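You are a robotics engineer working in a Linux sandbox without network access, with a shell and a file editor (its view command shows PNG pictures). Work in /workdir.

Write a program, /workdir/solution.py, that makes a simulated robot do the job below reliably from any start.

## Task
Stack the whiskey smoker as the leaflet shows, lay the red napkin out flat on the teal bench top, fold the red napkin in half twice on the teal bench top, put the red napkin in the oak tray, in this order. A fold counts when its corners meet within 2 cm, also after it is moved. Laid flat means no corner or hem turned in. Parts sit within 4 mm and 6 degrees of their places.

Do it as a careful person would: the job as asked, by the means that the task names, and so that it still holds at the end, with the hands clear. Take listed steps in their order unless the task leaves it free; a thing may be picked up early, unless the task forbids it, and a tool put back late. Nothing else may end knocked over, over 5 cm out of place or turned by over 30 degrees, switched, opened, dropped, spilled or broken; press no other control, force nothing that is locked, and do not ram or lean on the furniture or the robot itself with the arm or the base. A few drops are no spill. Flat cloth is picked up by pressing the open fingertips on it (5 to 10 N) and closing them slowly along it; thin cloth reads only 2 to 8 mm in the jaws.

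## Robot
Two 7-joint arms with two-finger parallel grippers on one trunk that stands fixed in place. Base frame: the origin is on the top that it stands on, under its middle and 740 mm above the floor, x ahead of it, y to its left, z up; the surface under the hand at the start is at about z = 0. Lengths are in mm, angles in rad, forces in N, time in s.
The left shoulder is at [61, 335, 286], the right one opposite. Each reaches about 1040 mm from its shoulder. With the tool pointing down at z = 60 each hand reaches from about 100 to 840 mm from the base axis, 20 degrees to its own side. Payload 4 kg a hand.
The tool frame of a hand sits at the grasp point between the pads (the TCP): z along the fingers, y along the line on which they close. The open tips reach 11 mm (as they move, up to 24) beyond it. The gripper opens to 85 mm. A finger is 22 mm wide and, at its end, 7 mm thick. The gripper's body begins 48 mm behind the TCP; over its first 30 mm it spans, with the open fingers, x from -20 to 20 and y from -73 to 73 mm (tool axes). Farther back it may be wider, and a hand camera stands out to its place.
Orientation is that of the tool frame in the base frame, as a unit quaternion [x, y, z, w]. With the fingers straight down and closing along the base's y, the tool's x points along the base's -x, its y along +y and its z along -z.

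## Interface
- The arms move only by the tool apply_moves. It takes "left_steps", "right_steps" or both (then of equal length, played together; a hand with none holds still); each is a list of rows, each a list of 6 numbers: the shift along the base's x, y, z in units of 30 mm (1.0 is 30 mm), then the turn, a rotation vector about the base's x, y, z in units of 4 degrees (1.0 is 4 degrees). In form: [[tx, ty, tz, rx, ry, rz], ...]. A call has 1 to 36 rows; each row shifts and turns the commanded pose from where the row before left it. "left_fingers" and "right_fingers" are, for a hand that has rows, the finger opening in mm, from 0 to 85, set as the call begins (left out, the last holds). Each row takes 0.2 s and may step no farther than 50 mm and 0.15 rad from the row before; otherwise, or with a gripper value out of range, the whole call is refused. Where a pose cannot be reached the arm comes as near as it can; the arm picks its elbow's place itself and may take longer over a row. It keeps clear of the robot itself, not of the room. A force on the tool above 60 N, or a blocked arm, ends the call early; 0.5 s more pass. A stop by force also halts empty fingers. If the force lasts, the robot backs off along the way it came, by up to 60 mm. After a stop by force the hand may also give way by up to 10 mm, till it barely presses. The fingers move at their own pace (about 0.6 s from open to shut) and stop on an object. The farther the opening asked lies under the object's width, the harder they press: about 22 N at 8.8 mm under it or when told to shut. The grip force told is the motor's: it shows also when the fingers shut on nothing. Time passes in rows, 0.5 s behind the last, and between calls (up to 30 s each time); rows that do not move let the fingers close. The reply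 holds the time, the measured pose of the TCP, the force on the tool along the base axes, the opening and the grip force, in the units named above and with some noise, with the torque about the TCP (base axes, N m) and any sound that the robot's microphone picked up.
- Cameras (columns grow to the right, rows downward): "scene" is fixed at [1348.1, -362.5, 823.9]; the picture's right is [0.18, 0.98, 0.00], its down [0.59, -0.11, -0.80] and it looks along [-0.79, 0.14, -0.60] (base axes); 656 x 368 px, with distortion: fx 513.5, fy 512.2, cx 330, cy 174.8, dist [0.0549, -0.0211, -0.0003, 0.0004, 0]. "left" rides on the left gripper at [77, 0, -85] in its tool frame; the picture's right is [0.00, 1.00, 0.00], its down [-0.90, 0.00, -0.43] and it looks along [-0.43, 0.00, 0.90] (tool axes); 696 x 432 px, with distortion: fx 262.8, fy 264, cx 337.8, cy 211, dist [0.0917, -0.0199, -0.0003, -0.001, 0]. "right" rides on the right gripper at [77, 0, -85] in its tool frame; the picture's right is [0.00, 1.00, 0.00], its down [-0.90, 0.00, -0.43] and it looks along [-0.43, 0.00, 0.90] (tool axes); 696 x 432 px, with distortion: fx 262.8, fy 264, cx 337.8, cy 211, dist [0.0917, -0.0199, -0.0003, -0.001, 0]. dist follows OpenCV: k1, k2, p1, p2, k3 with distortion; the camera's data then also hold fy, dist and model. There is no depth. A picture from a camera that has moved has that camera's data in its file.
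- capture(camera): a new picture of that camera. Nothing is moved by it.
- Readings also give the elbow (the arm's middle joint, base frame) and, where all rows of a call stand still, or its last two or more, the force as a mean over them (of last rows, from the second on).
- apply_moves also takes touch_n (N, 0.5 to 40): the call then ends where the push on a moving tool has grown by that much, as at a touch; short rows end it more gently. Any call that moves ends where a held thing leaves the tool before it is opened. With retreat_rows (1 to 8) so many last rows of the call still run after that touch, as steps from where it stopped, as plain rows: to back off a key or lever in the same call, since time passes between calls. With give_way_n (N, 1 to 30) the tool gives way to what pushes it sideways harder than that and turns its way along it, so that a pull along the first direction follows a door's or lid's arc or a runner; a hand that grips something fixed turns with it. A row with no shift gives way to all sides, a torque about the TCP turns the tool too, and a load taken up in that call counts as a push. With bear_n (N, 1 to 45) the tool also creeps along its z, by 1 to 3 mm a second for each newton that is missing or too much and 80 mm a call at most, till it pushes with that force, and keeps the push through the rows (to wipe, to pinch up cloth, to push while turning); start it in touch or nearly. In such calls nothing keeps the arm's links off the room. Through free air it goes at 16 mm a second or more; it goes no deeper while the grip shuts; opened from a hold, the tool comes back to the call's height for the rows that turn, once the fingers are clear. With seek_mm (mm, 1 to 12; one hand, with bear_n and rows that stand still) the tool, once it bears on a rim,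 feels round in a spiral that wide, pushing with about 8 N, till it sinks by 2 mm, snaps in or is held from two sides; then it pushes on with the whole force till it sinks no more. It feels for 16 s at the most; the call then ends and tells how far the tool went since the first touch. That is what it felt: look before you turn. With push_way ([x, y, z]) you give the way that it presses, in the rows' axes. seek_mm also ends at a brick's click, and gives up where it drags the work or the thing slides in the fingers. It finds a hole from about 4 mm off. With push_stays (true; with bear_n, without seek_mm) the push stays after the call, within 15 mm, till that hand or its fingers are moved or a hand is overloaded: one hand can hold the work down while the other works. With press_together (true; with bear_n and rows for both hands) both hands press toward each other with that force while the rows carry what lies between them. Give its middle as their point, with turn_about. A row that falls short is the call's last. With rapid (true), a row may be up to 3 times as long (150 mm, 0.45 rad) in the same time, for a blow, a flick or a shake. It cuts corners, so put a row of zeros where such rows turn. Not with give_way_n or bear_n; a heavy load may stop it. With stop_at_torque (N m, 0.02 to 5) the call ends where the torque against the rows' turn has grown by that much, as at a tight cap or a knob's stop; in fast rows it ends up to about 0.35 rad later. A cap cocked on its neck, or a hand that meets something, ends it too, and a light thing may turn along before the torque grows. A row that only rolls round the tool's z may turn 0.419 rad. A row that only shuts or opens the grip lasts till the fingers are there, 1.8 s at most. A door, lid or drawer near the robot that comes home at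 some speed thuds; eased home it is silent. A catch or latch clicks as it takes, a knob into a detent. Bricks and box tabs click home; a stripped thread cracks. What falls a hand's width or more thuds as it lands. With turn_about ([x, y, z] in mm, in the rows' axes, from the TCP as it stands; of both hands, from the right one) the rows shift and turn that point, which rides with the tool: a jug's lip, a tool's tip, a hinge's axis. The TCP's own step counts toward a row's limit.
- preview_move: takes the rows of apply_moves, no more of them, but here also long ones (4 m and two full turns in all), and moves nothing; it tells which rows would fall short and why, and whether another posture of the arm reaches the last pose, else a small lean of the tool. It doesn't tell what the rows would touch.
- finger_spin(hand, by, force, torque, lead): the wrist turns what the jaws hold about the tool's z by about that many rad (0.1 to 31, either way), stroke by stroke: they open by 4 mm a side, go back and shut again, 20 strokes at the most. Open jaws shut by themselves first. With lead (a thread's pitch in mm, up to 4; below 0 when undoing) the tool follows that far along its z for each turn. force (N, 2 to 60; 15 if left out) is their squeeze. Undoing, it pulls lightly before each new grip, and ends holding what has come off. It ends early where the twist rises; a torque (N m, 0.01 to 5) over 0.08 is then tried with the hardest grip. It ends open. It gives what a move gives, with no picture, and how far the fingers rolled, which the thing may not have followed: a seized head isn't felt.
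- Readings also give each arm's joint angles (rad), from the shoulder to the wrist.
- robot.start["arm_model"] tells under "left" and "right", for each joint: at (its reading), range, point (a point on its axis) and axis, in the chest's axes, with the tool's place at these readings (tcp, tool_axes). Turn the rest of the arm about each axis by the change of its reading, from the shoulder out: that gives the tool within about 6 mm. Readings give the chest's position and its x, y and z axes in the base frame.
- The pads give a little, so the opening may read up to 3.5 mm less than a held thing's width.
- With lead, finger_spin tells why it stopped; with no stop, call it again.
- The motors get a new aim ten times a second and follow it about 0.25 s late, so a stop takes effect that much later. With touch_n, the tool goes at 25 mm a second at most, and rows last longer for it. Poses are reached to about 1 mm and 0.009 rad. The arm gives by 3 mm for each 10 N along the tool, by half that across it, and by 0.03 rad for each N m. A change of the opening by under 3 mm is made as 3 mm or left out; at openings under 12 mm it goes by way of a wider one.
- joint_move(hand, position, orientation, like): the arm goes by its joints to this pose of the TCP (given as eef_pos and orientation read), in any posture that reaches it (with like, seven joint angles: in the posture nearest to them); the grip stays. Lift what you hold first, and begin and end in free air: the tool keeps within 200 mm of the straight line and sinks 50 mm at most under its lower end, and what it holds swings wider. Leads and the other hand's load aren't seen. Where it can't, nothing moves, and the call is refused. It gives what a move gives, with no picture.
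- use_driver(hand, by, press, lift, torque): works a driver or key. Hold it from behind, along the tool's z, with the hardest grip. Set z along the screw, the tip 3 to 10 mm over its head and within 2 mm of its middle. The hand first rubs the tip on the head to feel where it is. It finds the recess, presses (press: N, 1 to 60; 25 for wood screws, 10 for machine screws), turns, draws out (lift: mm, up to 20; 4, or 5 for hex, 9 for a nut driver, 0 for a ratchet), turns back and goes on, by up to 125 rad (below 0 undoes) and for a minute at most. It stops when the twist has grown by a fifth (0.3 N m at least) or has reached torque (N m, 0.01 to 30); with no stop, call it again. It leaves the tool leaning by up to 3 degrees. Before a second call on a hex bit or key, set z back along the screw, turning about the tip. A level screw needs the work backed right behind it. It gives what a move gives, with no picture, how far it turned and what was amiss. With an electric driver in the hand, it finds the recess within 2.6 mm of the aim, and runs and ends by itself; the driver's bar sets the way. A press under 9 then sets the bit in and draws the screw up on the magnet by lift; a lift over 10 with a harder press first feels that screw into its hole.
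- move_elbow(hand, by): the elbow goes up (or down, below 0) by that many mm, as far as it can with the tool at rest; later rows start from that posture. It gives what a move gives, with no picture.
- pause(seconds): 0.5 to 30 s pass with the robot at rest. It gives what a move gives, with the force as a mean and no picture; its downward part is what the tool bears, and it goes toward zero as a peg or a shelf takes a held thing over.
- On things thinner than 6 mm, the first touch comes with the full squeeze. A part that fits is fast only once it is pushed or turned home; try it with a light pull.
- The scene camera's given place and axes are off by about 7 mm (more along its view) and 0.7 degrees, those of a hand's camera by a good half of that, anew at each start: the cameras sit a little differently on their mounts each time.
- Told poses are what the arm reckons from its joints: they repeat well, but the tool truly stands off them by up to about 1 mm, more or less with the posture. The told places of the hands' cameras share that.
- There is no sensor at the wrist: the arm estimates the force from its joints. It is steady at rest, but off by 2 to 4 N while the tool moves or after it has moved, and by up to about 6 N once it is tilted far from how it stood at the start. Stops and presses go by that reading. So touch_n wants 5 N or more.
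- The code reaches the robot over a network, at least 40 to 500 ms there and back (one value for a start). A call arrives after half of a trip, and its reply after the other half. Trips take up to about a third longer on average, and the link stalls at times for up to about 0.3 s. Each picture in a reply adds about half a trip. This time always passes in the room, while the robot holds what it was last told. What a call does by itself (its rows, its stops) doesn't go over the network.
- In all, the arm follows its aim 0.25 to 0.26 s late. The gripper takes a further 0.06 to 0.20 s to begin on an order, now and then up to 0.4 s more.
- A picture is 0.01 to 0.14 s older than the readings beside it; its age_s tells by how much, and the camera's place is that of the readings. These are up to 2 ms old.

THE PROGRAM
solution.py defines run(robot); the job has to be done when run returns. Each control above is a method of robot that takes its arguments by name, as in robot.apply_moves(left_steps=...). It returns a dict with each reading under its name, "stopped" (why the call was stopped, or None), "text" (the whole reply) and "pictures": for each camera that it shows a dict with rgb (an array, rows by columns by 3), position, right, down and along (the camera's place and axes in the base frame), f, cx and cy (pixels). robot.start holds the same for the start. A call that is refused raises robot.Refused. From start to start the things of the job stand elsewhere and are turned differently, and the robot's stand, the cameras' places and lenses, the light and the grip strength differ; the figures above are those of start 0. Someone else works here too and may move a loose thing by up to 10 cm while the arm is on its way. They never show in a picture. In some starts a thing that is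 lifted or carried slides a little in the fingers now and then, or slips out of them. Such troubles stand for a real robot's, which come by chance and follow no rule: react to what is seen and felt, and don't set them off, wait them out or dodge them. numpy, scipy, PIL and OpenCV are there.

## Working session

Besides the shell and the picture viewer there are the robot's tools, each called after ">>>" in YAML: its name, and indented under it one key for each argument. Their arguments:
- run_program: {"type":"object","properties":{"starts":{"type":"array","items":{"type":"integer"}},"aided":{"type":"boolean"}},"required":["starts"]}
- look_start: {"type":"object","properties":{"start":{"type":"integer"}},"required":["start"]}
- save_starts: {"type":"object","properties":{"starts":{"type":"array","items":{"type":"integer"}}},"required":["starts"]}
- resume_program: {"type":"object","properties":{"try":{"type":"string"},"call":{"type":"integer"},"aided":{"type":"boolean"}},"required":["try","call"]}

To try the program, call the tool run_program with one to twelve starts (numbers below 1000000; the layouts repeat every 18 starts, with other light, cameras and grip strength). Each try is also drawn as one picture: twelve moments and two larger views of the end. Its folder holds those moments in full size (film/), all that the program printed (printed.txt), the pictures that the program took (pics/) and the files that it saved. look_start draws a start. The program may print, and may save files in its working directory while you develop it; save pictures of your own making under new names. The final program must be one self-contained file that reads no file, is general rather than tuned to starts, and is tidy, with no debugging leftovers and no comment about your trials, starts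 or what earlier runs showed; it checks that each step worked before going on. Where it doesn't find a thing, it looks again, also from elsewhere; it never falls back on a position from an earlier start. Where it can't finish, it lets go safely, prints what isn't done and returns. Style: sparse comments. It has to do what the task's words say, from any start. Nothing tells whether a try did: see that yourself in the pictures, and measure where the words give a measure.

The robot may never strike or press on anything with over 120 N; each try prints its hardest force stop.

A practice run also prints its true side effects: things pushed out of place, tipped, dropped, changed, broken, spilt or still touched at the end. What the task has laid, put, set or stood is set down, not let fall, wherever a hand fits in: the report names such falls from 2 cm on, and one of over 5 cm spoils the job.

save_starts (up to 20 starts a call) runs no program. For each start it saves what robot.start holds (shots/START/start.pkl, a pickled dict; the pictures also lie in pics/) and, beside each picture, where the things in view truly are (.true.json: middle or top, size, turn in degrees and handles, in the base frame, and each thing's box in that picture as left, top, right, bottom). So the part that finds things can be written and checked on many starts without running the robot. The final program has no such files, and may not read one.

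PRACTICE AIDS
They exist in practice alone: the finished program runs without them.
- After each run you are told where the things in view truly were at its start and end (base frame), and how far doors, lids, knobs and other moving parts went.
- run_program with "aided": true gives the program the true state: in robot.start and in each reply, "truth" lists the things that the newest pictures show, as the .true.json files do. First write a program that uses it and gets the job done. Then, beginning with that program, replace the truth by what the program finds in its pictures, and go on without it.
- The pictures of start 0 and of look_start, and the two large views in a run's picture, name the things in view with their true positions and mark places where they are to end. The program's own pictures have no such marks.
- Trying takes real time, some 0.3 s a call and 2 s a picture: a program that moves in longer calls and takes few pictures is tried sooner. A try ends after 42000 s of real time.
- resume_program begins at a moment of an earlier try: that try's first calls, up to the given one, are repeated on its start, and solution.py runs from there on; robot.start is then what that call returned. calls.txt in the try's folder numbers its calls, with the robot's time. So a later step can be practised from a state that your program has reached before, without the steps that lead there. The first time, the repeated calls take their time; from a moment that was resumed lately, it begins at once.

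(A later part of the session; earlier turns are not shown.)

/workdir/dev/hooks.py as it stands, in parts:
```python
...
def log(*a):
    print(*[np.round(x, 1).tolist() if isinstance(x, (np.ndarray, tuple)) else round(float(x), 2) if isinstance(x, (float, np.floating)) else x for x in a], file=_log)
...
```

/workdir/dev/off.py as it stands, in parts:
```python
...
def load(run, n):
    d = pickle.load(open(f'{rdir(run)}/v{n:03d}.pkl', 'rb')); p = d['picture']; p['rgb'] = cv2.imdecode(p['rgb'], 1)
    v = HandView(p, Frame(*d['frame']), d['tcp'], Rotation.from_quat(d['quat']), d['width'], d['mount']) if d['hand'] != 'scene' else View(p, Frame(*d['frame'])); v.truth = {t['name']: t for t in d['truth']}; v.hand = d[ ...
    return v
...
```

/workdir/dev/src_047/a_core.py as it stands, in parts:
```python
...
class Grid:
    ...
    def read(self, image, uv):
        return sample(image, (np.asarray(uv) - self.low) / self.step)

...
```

```bash
cd /workdir && cat dev/build.sh dev/hooks.py dev/x20.py dev/x21.py dev/S.py; cat dev/sq.py dev/tr.py dev/fl.py
```

```text
#!/bin/bash
# build.sh xN [setup run] : dev build
cd /workdir; cat src/[a-z]_*.py dev/xlib.py dev/$1.py dev/hooks.py > solution.py
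if [ -n "$2" ]; then python3 - $2 >> solution.py <<'P'
import sys, pickle, numpy as np
d = pickle.load(open(f'/workdir/runs/{sys.argv[1]}/setup.pkl', 'rb'))
def plain(x):
    if isinstance(x, dict): return {k: plain(v) for k, v in x.items()}
    if isinstance(x, (tuple, list)): return [plain(v) for v in x]
    return np.asarray(x).tolist()
print('SETUP =', plain(d))
P
fi
python3 -m py_compile solution.py && echo built


import pickle, time, traceback, sys, os
_log = open('log.txt', 'w', buffering=1)
def log(*a):
    print(*[np.round(x, 1).tolist() if isinstance(x, (np.ndarray, tuple)) else round(float(x), 2) if isinstance(x, (float, np.floating)) else x for x in a], file=_log)
_A = []
_count = [0]
class Counting:
    def __init__(s, r): s._r = r; s.start = r.start; s.Refused = r.Refused; s.truth = r.start.get('truth', [])
    def __getattr__(s, n):
        f = getattr(s._r, n)
        def g(**k):
            _count[0] += 1
            out = f(**k)
            if out.get('pictures'): s.truth = out.get('truth', [])
            if n != 'capture':
                a = _A[0] if _A else None
                if a is not None and n != 'preview_move':
                    keep = a.state; a.state = out
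                    hs = [h for h in HANDS if h + '_steps' in k or k.get('hand') == h]
                    log(' #%d t%.0f' % (_count[0], out['time']), ' '.join('%s(%.1f %.1f %.1f h%.0f p%.0f r%.0f s%.0f) w%.1f g%.0f Fz%.0f' % (h[0], *a.pose(h), out[h + '_width'], out[h + '_gripper_force'], out[h + '_ft_force'][2]) for h in hs), {x: k[x] for x in k if x in ('touch_n', 'bear_n', 'seek_mm')} or '', (out['stopped'] or '')[8:70])
                    if n == 'move_elbow' or 'blocked' in (out['stopped'] or ''): log('   J', [np.round(out[h + '_joint angles'], 1).tolist() for h in (hs if n == 'move_elbow' else HANDS)], 'was', np.round(keep[hs[0] + '_joint angles'], 1).tolist())
                    if 'seek_mm' in k: log(out['text'][:400])
                    a.state = keep
            return out
        return g
_init = Arms.__init__
def _i(s, r): _init(s, r); _A.append(s)
Arms.__init__ = _i
_look = Arms.look
_n = [0]
def _l(s, hand):
    v = _look(s, hand); _n[0] += 1; v.index = _n[0]
    d = dict(v.picture); d['rgb'] = cv2.imencode('.png', d['rgb'])[1]
    pickle.dump(dict(picture=d, tcp=v.tcp, quat=v.rotation.as_quat(), width=s.width(hand), frame=(s.frame.origin[:2], s.frame.yaw), mount=s.mount[hand], truth=s.robot.truth, hand=hand), open('v%03d.pkl' % _n[0], 'wb'))
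    log('  look', hand, 'v%03d' % _n[0], sys._getframe(1).f_code.co_name)
    return v
Arms.look = _l
def nap():
    a = _A[0]
    for t in a.robot.truth:
        if t['name'] == 'red napkin':
            c = a.frame.from_base(t['own_corners'])
            log('  NAP', np.round(c).astype(int).tolist(), 'open', t.get('lies_open'), 'top', t.get('top_z'))
            return c
_ci = Cloth.__init__
def _c(s, view, *a, **k):
    _ci(s, view, *a, **k)
    log('  cloth v%03d area %.2f whole %d' % (getattr(view, 'index', 0), s.area / SIDE ** 2, s.whole), ' '.join('(%.0f %.0f f%.1f)' % (*c.place, c.flaw) for c in s.corners)); nap()
Cloth.__init__ = _c
def trace(cls, *names):
    for name in names:
        def make(f, name):
            def g(s, *a, **k):
                log('>', name, *[x.name if isinstance(x, Part) else x for x in a if not isinstance(x, (View, list, dict, Cloth, Corner, tuple))])
                r = f(s, *a, **k)
                if r is not None: log('<', name, r if isinstance(r, (np.ndarray, bool, str, float, int)) else '')
                return r
            return g
        setattr(cls, name, make(getattr(cls, name), name))
trace(Stacker, 'add', 'pick', 'search', 'search_stack', 'measure_top', 'set_down', 'make_room')
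trace(Napkin, 'overview', 'pinch', 'release')
trace(Spreader, 'trail', 'take', 'spread', 'recover', 'lay_down', 'lay_flat', 'smooth')
trace(Folder, "first_fold", "grip_hems", "drop_hems", "second_fold", "stow", "in_tray")
_fm = fit_mount
def fit_mount(*a, **k):
    r = _fm(*a, **k); log('mount', r[0], 'err', r[2]); return r
_run = run
def run(robot):
    try:
        _run(Counting(robot))
    except Exception:
        log(traceback.format_exc()); print(traceback.format_exc()[-150:])
def save_setup(arms, bench):
    pickle.dump(dict(mount=arms.mount, frame=(arms.frame.origin[:2], arms.frame.yaw), places={p.name: v for p, v in bench.places.items()}, front=bench.front, tray=bench.tray, back=bench.back, stacked=len(bench.stacked)), open('setup.pkl', 'wb'))
def restore(robot):
    arms = Arms.__new__(Arms); _A.append(arms); S = SETUP
    arms.robot, arms.state, arms.frame = robot, robot.start, Frame(*S['frame'])
    arms.mount = {h: np.array(m) for h, m in S['mount'].items()}
    arms.shoulders = {'left': np.array([61, 335, 286.]), 'right': np.array([61, -335, 286.])}
    bench = Bench(arms); bench.places = {p: np.array(S['places'][p.name]) for p in PARTS}
    bench.front, bench.tray, bench.back = S['front'], np.array(S['tray']), np.array(S['back'])
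    bench.stacked = list(PARTS[:S.get('stacked', 1)])
    save_setup(arms, bench)
    return arms, bench
def truth_corners(arms, hand='right'):
    v = arms.look(hand)
    for t in arms.robot.truth:
        if t['name'] == 'red napkin': return arms.frame.from_base(t['own_corners']), t
LIMIT = 700
_rect = Cloth.rectangle
def _r(s, *a):
    k = _rect(s, *a); log('box', a, k and [(np.round(c.place).tolist(), round(c.flaw)) for c in k]); return k
Cloth.rectangle = _r

def snap(arms, tag):
    p = arms.robot.capture(camera='scene')['pictures']['scene']; _n[0] += 1
    cv2.imwrite('scene%03d.png' % _n[0], p['rgb'][..., ::-1])
    for t in arms.robot.truth:
        if t['name'] == 'red napkin':
            c = arms.frame.from_base(t['own_corners']); log('RES', tag, np.round(c).astype(int).tolist(), 'top', t['top_z'], 'max %.0f' % cdist(c, c).max(), 's', _n[0])
            return cdist(c, c).max()

def after(cls, name):
    f = getattr(cls, name)
    def g(s, *a, **k):
        r = f(s, *a, **k); arms = getattr(s, 'arms', s)
        caller = sys._getframe(1).f_code.co_name
        if name == 'move' and caller not in ('first_fold', 'second_fold', 'stow'): return r
        if name in ('gather', 'iron') and caller != 'second_fold': return r
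        snap(arms, caller if name == 'move' else name)
        if caller == 'second_fold' and name in ('move', 'gather', 'slip_off'): arms.look('right')
        if name == 'grip_hems' or name == 'move' and 'left' in k: arms.look('left')
        return r
    setattr(cls, name, g)
for n in ('grip_hems', 'drop_hems', 'gather', 'iron', 'slip_off'): after(Folder, n)
after(Arms, 'move')

def vary(f, i):
    f.RELEASE = i % 3
    f.DEPTH = (30, 36)[i // 2 % 2]
    f.WIPE = i % 2 == 0
    log('VARIANT', i, f.RELEASE, f.DEPTH, int(f.WIPE))

def run(robot):
    np.random.seed(0)
    arms = Arms(robot); bench = Bench(arms); bench.survey()
    i = VARIANT(robot)
    Stacker(arms, bench).run(); save_setup(arms, bench); log('STACKED call', _count[0])
    s, f = Spreader(arms, bench), Folder(arms, bench)
    _ov = s.overview
    def ov():
        if arms.state['time'] > LIMIT - 150: raise Failed('dev time limit')
        return _ov()
    s.overview = ov
    again = False
    try:
        while True:
            try:
                k = s.lay_flat(again); again = True; log('FLAT call', _count[0])
                vary(f, i); i += 5
                ok = f.run(k); log('RUN', bool(ok)); print(int(bool(ok)), end=' ')
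                if ok: print(round(snap(arms, 'end'))); return
                f.lay_down()
            except Blocked as e:
                log('BLOCKED', str(e)); s.recover()
    except Failed as e:
        print(e); log('FAILED', str(e))
_rect = Cloth.rectangle
def _r(s, *a):
    k = _rect(s, *a); log('box', a, k and [(np.round(c.place).tolist(), round(c.flaw)) for c in k]); return k
Cloth.rectangle = _r

def snap(arms, tag):
    p = arms.robot.capture(camera='scene')['pictures']['scene']; _n[0] += 1
    cv2.imwrite('scene%03d.png' % _n[0], p['rgb'][..., ::-1])
    for t in arms.robot.truth:
        if t['name'] == 'red napkin':
            c = arms.frame.from_base(t['own_corners']); log('RES', tag, np.round(c).astype(int).tolist(), 'top', t['top_z'], 'max %.0f' % cdist(c, c).max(), 's', _n[0])
            return cdist(c, c).max()

def after(cls, name):
    f = getattr(cls, name)
    def g(s, *a, **k):
        arms = getattr(s, 'arms', s)
        caller = sys._getframe(1).f_code.co_name
        if name == 'move' and caller == 'second_fold' and SPLIT:
            for a0, a1 in ((0, 3), (3, 6), (6, 9)):
                arms.glide({h: k[h][a0:a1] for h in HANDS}, 25); log('  J', np.round(arms.state['right_joint angles'], 1)); snap(arms, 'turn'); arms.look('left')
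            k = dict(k, **{h: k[h][9:] for h in HANDS})
        r = f(s, *a, **k)
        if name == 'move' and caller not in ('first_fold', 'second_fold', 'stow'): return r
        snap(arms, caller if name == 'move' else name)
        if caller == 'second_fold' and name in ('move', 'slip_off'): arms.look('right')
        if name == 'grip_hems' or name == 'move' and 'left' in k: arms.look('left')
        return r
    setattr(cls, name, g)
for n in ('grip_hems', 'drop_hems', 'slip_off'): after(Folder, n)
after(Arms, 'move')
SPLIT = True

def run(robot):
    np.random.seed(0)
    arms, bench = restore(robot)
    s, f = Spreader(arms, bench), Folder(arms, bench)
    k = s.lay_flat(False); log('FLAT call', _count[0])
    ok = f.run(k); log('RUN', bool(ok)); print(int(bool(ok)), round(snap(arms, 'end')))
"""S.py run : compact story of the napkin phase"""
import sys, re, glob, numpy as np
for d in sorted(sum((glob.glob(f'/workdir/runs/{a}*') for a in sys.argv[1:]), [])):
    out = []; t = 0; lines = open(d + '/log.txt').read().split('\n'); mode = ''
    for i, l in enumerate(lines):
        m = re.match(r' #(\d+) t(\d+)', l)
        if m:
            t = int(m[2])
            if 'blocked' in l or 'limit' in l or 'left the' in l: out.append('!%s#%s' % ('blk' if 'blocked' in l else 'F' if 'limit' in l else 'slip', m[1]))
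        if l.startswith('STACKED'): out.append('S%d' % t)
        if l.startswith('VARIANT'): out.append('[%s]' % ' '.join(re.findall(r'\d+', l)[1:]))
        if l.startswith(('RUN', 'FAILED', 'Traceback')): out.append(l[:30].replace('RUN ', '=') + '@%d' % t)
        m = re.match(r'\s+look \w+ v0*(\d+) (overview|look_at_tray|inspect)', l)
        if m and i + 2 < len(lines) and 'NAP' in lines[i + 2]:
            k = np.array(eval(re.search(r'\[\[.*\]\]', lines[i + 2])[0])); o = float(re.search(r'open (\S+)', lines[i + 2])[1])
            D = np.linalg.norm(k[:, None] - k, axis=-1)
            s = 'v%s:%d' % (m[1], o * 100)
            if mode == 'f1': s += '(%d,%d)' % tuple(np.sort(np.sort(D, 1)[:, 1])[[0, -1]])
            if mode in ('f2', 'st'): s += '(%d)' % D.max()
            if m[2] != 'overview' and lines[i + 3].endswith('None'): s += 'x'
            out.append(s)
        m = re.match(r'> (trail|smooth|first_fold|second_fold|stow|recover|lay_flat)', l)
        if m:
            w = m[1]
            if w == 'first_fold': w = 'F1'; mode = 'f1'
            if w == 'second_fold': w = 'F2'; mode = 'f2'
            if w == 'stow': mode = 'st'
            if w == 'lay_flat': mode = ''; w = '|'
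            out.append(w)
        m = re.match(r'< (first_fold|second_fold|stow|take) (\w+)', l)
        if m and m[2] != 'True': out.append('x' + m[1][:4])
    print(d.split('/')[-1].replace('_start', 's'), ' '.join(out), 'end', t)
"""sq.py run which(1|2) : first inspect view after each fold, ortho with true corners"""
from off import *
import re
ims=[];names=[]; which=int(sys.argv[2]); cols=int(sys.argv[3]) if len(sys.argv)>3 else 5
for d in sorted(glob.glob('/workdir/runs/%s*'%sys.argv[1])):
    run=d.split('/')[-1]; mode=0; var=''
    for line in open(d+'/log.txt'):
        if line.startswith('VARIANT'): var=' '.join(line.split()[2:])
        if line.startswith('< first_fold'): mode=1
        if line.startswith('< second_fold'): mode=2
        m=re.match(r'\s*look (\w+) v(\d+) inspect',line)
        if m and mode==which:
            mode=0; v=load(run,int(m[2])); k=v.frame.from_base(v.truth['red napkin']['own_corners']); c=v.frame.from_base(v.truth['red napkin']['centre'])[:2]
            g=Grid(c-110,c+110,0.55) if which==2 else Grid(c-(190,100),c+(190,110),0.7)
            im=bgr(v.colours(g.uv,4)[0])
            for i,p in enumerate(k): cv2.circle(im,tuple(np.int32((p[:2]-g.low)/g.step).tolist()),4,[(255,0,0),(0,255,0),(0,255,255),(255,255,255)][i],2)
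            ims.append(im); names.append('%s %s %s'%(run[-2:],m[2].lstrip('0'),var))
montage(ims,cols,ims[0].shape[1],ims[0].shape[0],names); print(len(ims))
"""tr.py run : views of the tray after stowing"""
from off import *
import re
ims=[];names=[]; cols=int(sys.argv[2]) if len(sys.argv)>2 else 4
for d in sorted(glob.glob('/workdir/runs/%s*'%sys.argv[1])):
    run=d.split('/')[-1]; mode=0; var=''
    for line in open(d+'/log.txt'):
        if line.startswith('VARIANT'): var=' '.join(line.split()[2:])
        if line.startswith('> in_tray'): mode=1
        m=re.match(r'\s*cloth v(\d+)',line)
        if m and mode:
            mode=0; v=load(run,int(m[1])); k=v.frame.from_base(v.truth['red napkin']['own_corners']); c=np.array([318,-30])
            g=Grid(c-150,c+150,0.75)
            im=bgr(v.colours(g.uv,10)[0])
            for i,p in enumerate(k): cv2.circle(im,tuple(np.int32((p[:2]-g.low)/g.step).tolist()),4,[(255,0,0),(0,255,0),(0,255,255),(255,255,255)][i],2)
            ims.append(im); names.append('%s %s %s'%(run[-2:],m[1].lstrip('0'),var))
montage(ims,cols,ims[0].shape[1],ims[0].shape[0],names); print(len(ims))
"""fl.py run : flat napkin before and strip after the first fold, with true corners"""
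from off import *
import re
ims=[];names=[]; cols=int(sys.argv[2]) if len(sys.argv)>2 else 7
for d in sorted(glob.glob('/workdir/runs/%s*'%sys.argv[1])):
    run=d.split('/')[-1]; mode=0; last=None
    for line in open(d+'/log.txt'):
        m=re.match(r'\s*look (\w+) v(\d+) overview',line)
        if m: last=int(m[2])
        if line.startswith('< first_fold'): mode=1
        m=re.match(r'\s*look (\w+) v(\d+) inspect',line)
        if m and mode:
            mode=0; part=[]
            for n,g in ((last,Grid((-215,-200),(205,220),1.2)),(int(m[2]),Grid((-195,10),(225,238),1.2))):
                v=load(run,n); k=v.frame.from_base(v.truth['red napkin']['own_corners']); im=bgr(v.colours(g.uv,3)[0])
                for i,p in enumerate(k): cv2.circle(im,tuple(np.int32((p[:2]-g.low)/g.step).tolist()),3,[(255,0,0),(0,255,0),(0,255,255),(255,255,255)][i],2)
                part.append(im); print(run[-2:],n,np.round(k).astype(int).tolist(),end=' ')
            print(); ims.append(np.vstack(part)); names.append('%s %s'%(run[-2:],last))
montage(ims,cols,ims[0].shape[1],ims[0].shape[0],names)
```

```bash
cd /workdir && ls runs | tail -3 && grep -n -A200 'FLAT' runs/048*/log.txt | cut -c1-230; cat dev/xlib.py | head -60; cat dev/off.py dev/rw.py
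```

```text
047_start64
047_start65
048_start56
14:FLAT call 4
15-> first_fold
16- #5 t224 l(133.8 -7.0 59.8 h90 p0 r-0 s0) w45.2 g0 Fz-1 r(-171.9 -11.7 60.2 h89 p-0 r0 s0) w45.2 g0 Fz3  
17- #6 t226 l(134.7 -6.3 25.9 h90 p0 r-0 s0) w45.2 g0 Fz0  
18- #7 t226 l(134.2 -6.3 23.2 h90 p-0 r0 s0) w45.6 g1 Fz7 {'bear_n': 8} 
19- #8 t228 r(-172.2 -10.9 25.7 h89 p-1 r0 s0) w45.2 g0 Fz-1  
20- #9 t228 r(-172.4 -10.0 23.1 h89 p-1 r-0 s0) w46.0 g2 Fz9 {'bear_n': 8} 
21- #10 t230 l(133.9 -6.4 25.5 h90 p0 r0 s0) w2.3 g8 Fz4 r(-173.1 -10.2 25.9 h89 p-0 r-0 s0) w2.3 g11 Fz7  
22- #11 t231 l(134.2 -6.3 25.6 h90 p-0 r1 s0) w2.0 g32 Fz2 r(-173.1 -10.1 25.9 h89 p-0 r-0 s0) w2.0 g31 Fz5  
23- #12 t238 l(167.0 42.6 28.1 h90 p-0 r-30 s0) w2.0 g32 Fz0 r(-141.6 41.4 26.3 h90 p0 r-30 s0) w2.0 g32 Fz1  
24- #13 t238 l(166.9 42.2 29.4 h90 p0 r-30 s0) w2.0 g32 Fz0 r(-142.1 42.1 29.8 h90 p-0 r-30 s0) w2.0 g32 Fz1  
25-RES first_fold [[-147, 201, -7], [178, 196, -13], [182, 202, -8], [-146, 201, -6]] top 22.0 max 330 s 2
26-  look left v003 g
27- #16 t240 l(166.8 42.3 29.3 h90 p0 r-30 s0) w17.9 g0 Fz0  
28- #17 t242 l(166.3 12.1 59.6 h90 p0 r-30 s0) w17.9 g0 Fz-1  
29- #18 t244 l(166.7 38.8 80.1 h90 p0 r-0 s0) w17.9 g0 Fz-1  
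30- #19 t247 l(167.0 45.1 34.6 h90 p0 r-0 s0) w0.0 g25 Fz-2  
31- #20 t248 l(166.5 45.4 110.5 h90 p0 r0 s0) w0.0 g25 Fz-2  
32-RES slip_off [[-147, 201, -6], [179, 195, -13], [182, 202, -8], [-146, 201, -6]] top 22.0 max 330 s 4
33-< first_fold [-142.6, 54.0]
34- #22 t251 l(12.5 104.3 239.1 h180 p-0 r-0 s0) w85.0 g0 Fz1  
35-  look left v005 inspect
36-  cloth v005 area 0.50 whole 1 (184 41 f0.8) (172 205 f4.2) (-145 198 f2.6) (-152 58 f7.4) (-140 39 f5.8)
37-  NAP [[-147, 201, -7], [179, 195, -13], [182, 202, -8], [-146, 201, -6]] open 0.49 top 22.0
38-box [332, 168, 26] [([184.0, 40.0], 3), ([183.0, 203.0], 6), ([-151.0, 204.0], 8), ([-149.0, 38.0], 9)]
39-> second_fold [-142.6, 54.0] [[-149.2, 38.1], [184.2, 40.0]] [[-151.0, 203.9], [183.1, 203.0]]
40-> grip_hems -138.0 116 62 -175
41- #24 t259 l(-132.5 246.1 4.3 h118 p0 r62 s-174) w44.5 g0 Fz-1  
42- #25 t261 l(-132.3 206.3 31.8 h116 p-0 r62 s-175) w44.5 g0 Fz-2  
43- #26 t263 l(-128.8 216.9 17.8 h116 p0 r63 s-175) w1.6 g32 Fz4  
44- #27 t264 l(-128.7 216.8 17.8 h116 p0 r63 s-175) w1.6 g32 Fz4  
45-RES grip_hems [[-149, 199, 1], [179, 195, -13], [182, 202, -8], [-144, 201, 8]] top 22.0 max 331 s 6
46-  look left v007 g
47-< grip_hems [-138.0, 197.3]
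48- #30 t267 l(-82.3 213.7 86.6 h115 p-0 r81 s-108) w1.6 g31 Fz-1 r(-97.2 44.8 109.0 h159 p39 r-14 s0) w2.0 g32 Fz-0  
49-  J [0.2, 0.6, -0.1, 2.2, 0.7, -0.4, -0.5]
50-RES turn [[-102, 189, 90], [171, 195, -13], [175, 202, -7], [-95, 193, 90]] top 107.0 max 293 s 8
51-  look left v009 g
52- #33 t270 l(23.1 215.1 124.7 h106 p0 r83 s-51) w1.6 g32 Fz-1 r(14.5 45.2 141.6 h217 p39 r25 s0) w2.0 g32 Fz1  
53-  J [0.8, 0.5, 0.3, 2.4, 0.4, -0.5, 0.2]
54-RES turn [[16, 184, 133], [172, 194, -13], [176, 202, -8], [20, 191, 127]] top 140.0 max 214 s 10
55-  look left v011 g
56- #36 t273 l(123.6 216.3 100.1 h87 p0 r72 s-13) w1.6 g32 Fz-0 r(124.9 43.5 111.6 h256 p11 r40 s0) w2.0 g32 Fz1  
57-  J [1.4, 0.6, 0.5, 2.3, 0.2, -0.4, 0.7]
58-RES turn [[133, 181, 91], [172, 194, -13], [176, 202, -8], [131, 195, 94]] top 109.0 max 114 s 12
59-  look left v013 g
60- #39 t275 l(165.4 216.9 22.5 h76 p-0 r62 s0) w1.6 g32 Fz-1 r(171.2 43.4 32.8 h270 p0 r30 s0) w2.3 g32 Fz2  
61-RES second_fold [[181, 186, 5], [172, 194, -13], [177, 202, -8], [177, 199, 12]] top 24.0 max 26 s 14
62-  look right v015 g
63-  look left v016 g
64- #43 t277 r(171.5 43.0 32.9 h270 p-0 r29 s0) w18.3 g0 Fz1  
65- #44 t279 r(171.0 13.6 63.2 h270 p0 r30 s0) w18.3 g0 Fz1  
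66- #45 t280 r(171.5 39.2 79.7 h270 p-0 r0 s0) w18.3 g0 Fz-0  
67- #46 t283 r(170.8 46.9 37.7 h270 p0 r0 s0) w0.0 g24 Fz-1  
68- #47 t284 r(171.1 46.7 110.7 h270 p0 r0 s0) w0.0 g24 Fz-0  
69-RES slip_off [[181, 188, 6], [172, 194, -13], [177, 202, -8], [175, 199, 12]] top 21.0 max 26 s 17
70-  look right v018 g
71-> drop_hems
72- #50 t286 l(164.9 217.2 27.0 h76 p-0 r62 s-0) w13.7 g0 Fz-2  
73- #51 t288 l(155.4 256.2 52.9 h76 p0 r62 s-0) w13.7 g0 Fz-3  
74- #52 t291 l(156.0 256.6 160.7 h110 p0 r0 s0) w13.7 g0 Fz-1  
75-RES drop_hems [[182, 200, -3], [172, 193, -14], [178, 203, -7], [177, 200, -3]] top 16.0 max 16 s 19
76- #54 t295 r(-230.0 -60.2 329.1 h135 p-0 r0 s0) w0.0 g24 Fz1  
77-< second_fold True
78- #55 t298 l(249.0 -31.2 329.5 h90 p-5 r-0 s0) w85.0 g0 Fz-2 r(-229.5 -59.7 329.9 h135 p-0 r-0 s0) w0.0 g24 Fz-1  
79-  look left v020 look_at_tray
80- #57 t302 l(93.0 106.0 238.7 h180 p-0 r0 s0) w85.0 g0 Fz-0  
81-  look left v021 inspect
82-  cloth v021 area 0.26 whole 1 (187 44 f1.7) (175 204 f2.7) (15 208 f0.5) (21 32 f2.2)
83-  NAP [[182, 200, -3], [172, 193, -14], [178, 203, -7], [177, 200, -3]] open 0.26 top 16.0
84-box [168, 168, 26] [([190.0, 42.0], 5), ([183.0, 206.0], 8), ([13.0, 207.0], 2), ([19.0, 33.0], 2)]
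85-> stow [[13.2, 206.7], [183.5, 205.5]]
86-> grip_hems 164.48 97 70
87- #59 t307 l(166.1 246.1 4.1 h97 p0 r70 s0) w43.7 g0 Fz0  
88- #60 t309 l(166.1 208.3 30.1 h97 p0 r70 s-0) w43.7 g0 Fz-2  
89- #61 t310 l(167.6 216.0 12.2 h97 p-0 r70 s0) w2.7 g31 Fz2  
90- #62 t311 l(167.6 216.1 12.2 h97 p-0 r70 s0) w2.7 g32 Fz2  
91-RES grip_hems [[180, 206, 9], [168, 190, 2], [180, 202, 7], [179, 201, 7]] top 15.0 max 21 s 22
92-  look left v023 g
93-< grip_hems [164.5, 193.8]
94- #65 t318 l(368.5 -101.7 41.8 h180 p7 r-9 s0) w2.7 g32 Fz0  
95-RES stow [[370, -112, 29], [374, -103, 15], [371, -114, 27], [370, -112, 25]] top 32.0 max 17 s 24
96-  look left v025 g
97- #68 t320 l(368.5 -101.4 42.1 h180 p6 r-9 s0) w16.0 g0 Fz-1  
98- #69 t321 l(381.0 -101.6 120.3 h180 p6 r-9 s0) w16.0 g0 Fz-2  
99-RES stow [[389, -113, 20], [392, -102, 7], [397, -110, 20], [389, -113, 19]] top 29.0 max 17 s 26
100-  look left v027 g
101-< stow True
102-> in_tray
103- #72 t326 l(248.0 -31.4 329.6 h90 p-5 r0 s0) w85.0 g0 Fz-2 r(-229.6 -59.8 330.1 h135 p0 r-0 s0) w0.0 g24 Fz0  
104-  look left v028 look_at_tray
105-  cloth v028 area 0.25 whole 1 (403 -112 f2.4) (394 47 f2.2) (223 37 f0.8) (235 -111 f1.8)
106-  NAP [[389, -113, 20], [392, -102, 7], [397, -110, 20], [389, -113, 19]] open 0.25 top 29.0
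107-box [168, 168, 20] [([409.0, -114.0], 8), ([392.0, 47.0], 0), ([223.0, 38.0], 3), ([235.0, -113.0], 1)]
108-< in_tray True
109-RUN True
110-RES end [[389, -113, 20], [392, -102, 7], [397, -110, 20], [389, -113, 19]] top 29.0 max 17 s 29

def tips(arms, tag, hand='right'):
    v = arms.look(hand)
    for t in arms.robot.truth:
        if t['name'] == 'red napkin':
            c = arms.frame.from_base(t['own_corners']); log('RES', tag, np.round(c).astype(int).tolist(), 'top', t['top_z'], 'v', v.index); return c
def VARIANT(robot): return int(np.argmin(norm(np.array([[540.6, 54.3, 281.9], [458.6, 35.5, 257.2], [543.3, 8.2, 316.5], [542.3, -33.0, 322.0], [543.3, -7.1, 283.6], [459.1, 22.6, 245.7], [375.1, -5.1, 343.2], [542.1, 33.5, 314.0], [543.6, -6.2, 318.6], [538.4, 72.8, 309.6], [536.9, 85.5, 297.4], [538.6, 73.5, 331.0], [540.3, 52.3, 312.1], [457.8, 39.8, 248.7], [542.2, -40.6, 293.7], [539.9, 62.4, 287.0], [375.6, -17.0, 341.4], [458.9, 31.0, 255.9]]) - robot.start['left_eef_pos'])))
import sys, pickle, glob, time
sys.path.insert(0, '/workdir/dev')
for f in sorted(glob.glob('/workdir/src/[a-z]_*.py')): exec(open(f).read())
from m import montage
OLD = Frame((318, -177), 45)
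def old_view(path, frame=OLD, mount=np.zeros(6)):
    d = pickle.load(open(path, 'rb')); h = list(d['pictures'])[0]
    return HandView(d['pictures'][h], frame, d[h + '_eef_pos'], Rotation.from_quat(d[h + '_orientation']), d[h + '_width'], mount) if h != 'scene' else View(d['pictures'][h], frame)
def rdir(run): return (glob.glob(f'/workdir/runs/{run}') or glob.glob(f'/workdir/runs/{run}_*'))[0]
def load(run, n):
    d = pickle.load(open(f'{rdir(run)}/v{n:03d}.pkl', 'rb')); p = d['picture']; p['rgb'] = cv2.imdecode(p['rgb'], 1)
    v = HandView(p, Frame(*d['frame']), d['tcp'], Rotation.from_quat(d['quat']), d['width'], d['mount']) if d['hand'] != 'scene' else View(p, Frame(*d['frame'])); v.truth = {t['name']: t for t in d['truth']}; v.hand = d['hand']
    return v
def bgr(rgb): return np.uint8(np.clip(rgb[..., ::-1] - 6, 0, 255)).copy()
class _A: frame = Frame()
def fake_bench():
    b = Bench(_A); b.tray = np.array([[198, -148], [443, 97]]); b.front = 192; return b
NEW = Frame(OLD.to_base([15, 157, 0])[:2], 45)
def draw(cl, marks=True):
    im = bgr(cl.rgb); g = cl.grid; P = lambda p: tuple(np.int32((np.asarray(p) - g.low) / g.step).tolist())
    if cl.area >= 600 and marks:
        for p, h in zip(cl.points[::3], cl.hemmed[::3]): cv2.circle(im, P(p), 2 * int(h), (255, 255, 255), -1 if h else 1)
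        for c in cl.corners:
            cv2.line(im, P(c.place), P(c.place + 20 * c.inward), (0, 255, 0) if c.flaw < 2.5 else (0, 255, 255), 2)
            cv2.putText(im, '%.1f' % c.flaw, P(c.place - 14 * c.inward), 0, 0.7, (0, 0, 0), 2)
    t = getattr(cl.view, 'truth', {}).get('red napkin')
    if t:
        for p in cl.view.frame.from_base(t['own_corners']): cv2.circle(im, P(p[:2]), 5, (255, 0, 0), 2)
    return im
"""rw.py cols w x0 y0 x1 y1 run:n,n : crops of raw hand pictures"""
from off import *
cols,size=int(sys.argv[1]),int(sys.argv[2]); x0,y0,x1,y1=map(int,sys.argv[3:7]); ims=[];names=[]
for spec in sys.argv[7:]:
    run,ns=spec.split(':')
    for n in ns.split(','):
        ims.append(bgr(load(run,int(n)).rgb)[y0:y1,x0:x1]); names.append(run[-2:]+' '+n)
montage(ims,cols,size,size*(y1-y0)//(x1-x0),names)
```

```bash
cd /workdir && cp -r src dev/src_048 && python3 - <<'P'
import glob, pickle, re, numpy as np
rows={}
for d in sorted(glob.glob('runs/04[3-7]_start*')):
    try: s=pickle.load(open(d+'/setup.pkl','rb'))
    except Exception as e: continue
    n=int(d.split('start')[1]); L=open(d+'/log.txt').read()
    m=re.findall(r'< measure_top (\[.*\])',L)
    if not m: continue
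    rows.setdefault(n%18,[]).append((n,m[0],np.round(s['places']['slate coaster']).tolist()))
for k in sorted(rows): print(k,rows[k][:2])
P
grep -n "Blocked\|BLOCKED\|  J \|FAILED" runs/047_start65/log.txt | tail -8 | cut -c1-200
```

```text
1 [(55, '[-289.3, 43.7]', [-328.0, 41.0])]
2 [(38, '[-256.5, -23.0]', [-322.0, -68.0]), (56, '[-256.6, -21.8]', [-322.0, -68.0])]
3 [(39, '[-238.1, 8.4]', [-328.0, 24.0]), (57, '[-238.9, 9.8]', [-328.0, 25.0])]
4 [(40, '[-167.0, 97.0]', [-326.0, 96.0]), (58, '[-168.7, 95.4]', [-327.0, 96.0])]
5 [(41, '[-294.8, -36.0]', [-322.0, -72.0]), (59, '[-296.9, -32.0]', [-323.0, -67.0])]
6 [(24, '[-227.3, 66.6]', [-328.0, 66.0]), (42, '[-227.0, 66.9]', [-327.0, 67.0])]
7 [(25, '[-285.4, 21.7]', [-328.0, 24.0]), (43, '[-290.6, 21.5]', [-329.0, 26.0])]
8 [(26, '[-220.7, 52.4]', [-330.0, 46.0]), (44, '[-221.8, 55.6]', [-327.0, 57.0])]
9 [(27, '[-223.3, 42.7]', [-327.0, 40.0]), (45, '[-224.9, 41.5]', [-328.0, 40.0])]
10 [(28, '[-224.3, 47.7]', [-332.0, 49.0]), (46, '[-221.7, 49.5]', [-328.0, 49.0])]
11 [(29, '[-269.3, 26.8]', [-333.0, 31.0]), (47, '[-266.8, 28.4]', [-328.0, 31.0])]
12 [(30, '[-262.1, 1.3]', [-330.0, 8.0]), (48, '[-258.7, 1.2]', [-331.0, 7.0])]
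13 [(31, '[-274.4, 54.1]', [-328.0, 57.0]), (49, '[-277.4, 53.0]', [-329.0, 49.0])]
14 [(32, '[-219.3, 1.8]', [-329.0, 1.0])]
15 [(33, '[-277.1, 71.3]', [-328.0, 73.0])]
16 [(34, '[-260.1, 79.7]', [-328.0, 81.0])]
17 [(35, '[-196.1, 88.3]', [-326.0, 88.0])]
409:   J [[1.5, -0.2, 0.8, 2.0, 0.1, 1.3, 0.1]] was [1.5, -0.2, 0.8, 2.0, 0.1, 1.3, 0.1]
411:   J [[0.5, 0.1, -0.1, 1.4, -0.0, 1.5, 0.2]] was [0.5, 0.1, -0.1, 1.4, -0.0, 1.5, 0.2]
478:   J [[2.6, 0.2, 2.3, 2.0, -0.1, 1.3, 0.5]] was [2.4, 0.2, 2.2, 2.0, -0.2, 1.3, 0.6]
480:   J [[0.7, 0.1, 0.1, 1.4, -0.0, 1.5, 0.2]] was [0.7, 0.1, 0.1, 1.4, -0.0, 1.5, 0.2]
508:BLOCKED a pose is out of reach
512:   J [[3.1, -0.9, 1.6, 1.5, 0.9, 1.6, -1.4]] was [3.1, -0.9, 1.6, 1.5, 0.9, 1.6, -1.4]
515:   J [[0.4, 0.4, 0.3, 1.2, -0.1, 1.5, -0.0]] was [0.4, 0.4, 0.3, 1.2, -0.1, 1.5, -0.0]
521:FAILED a pose is out of reach
```

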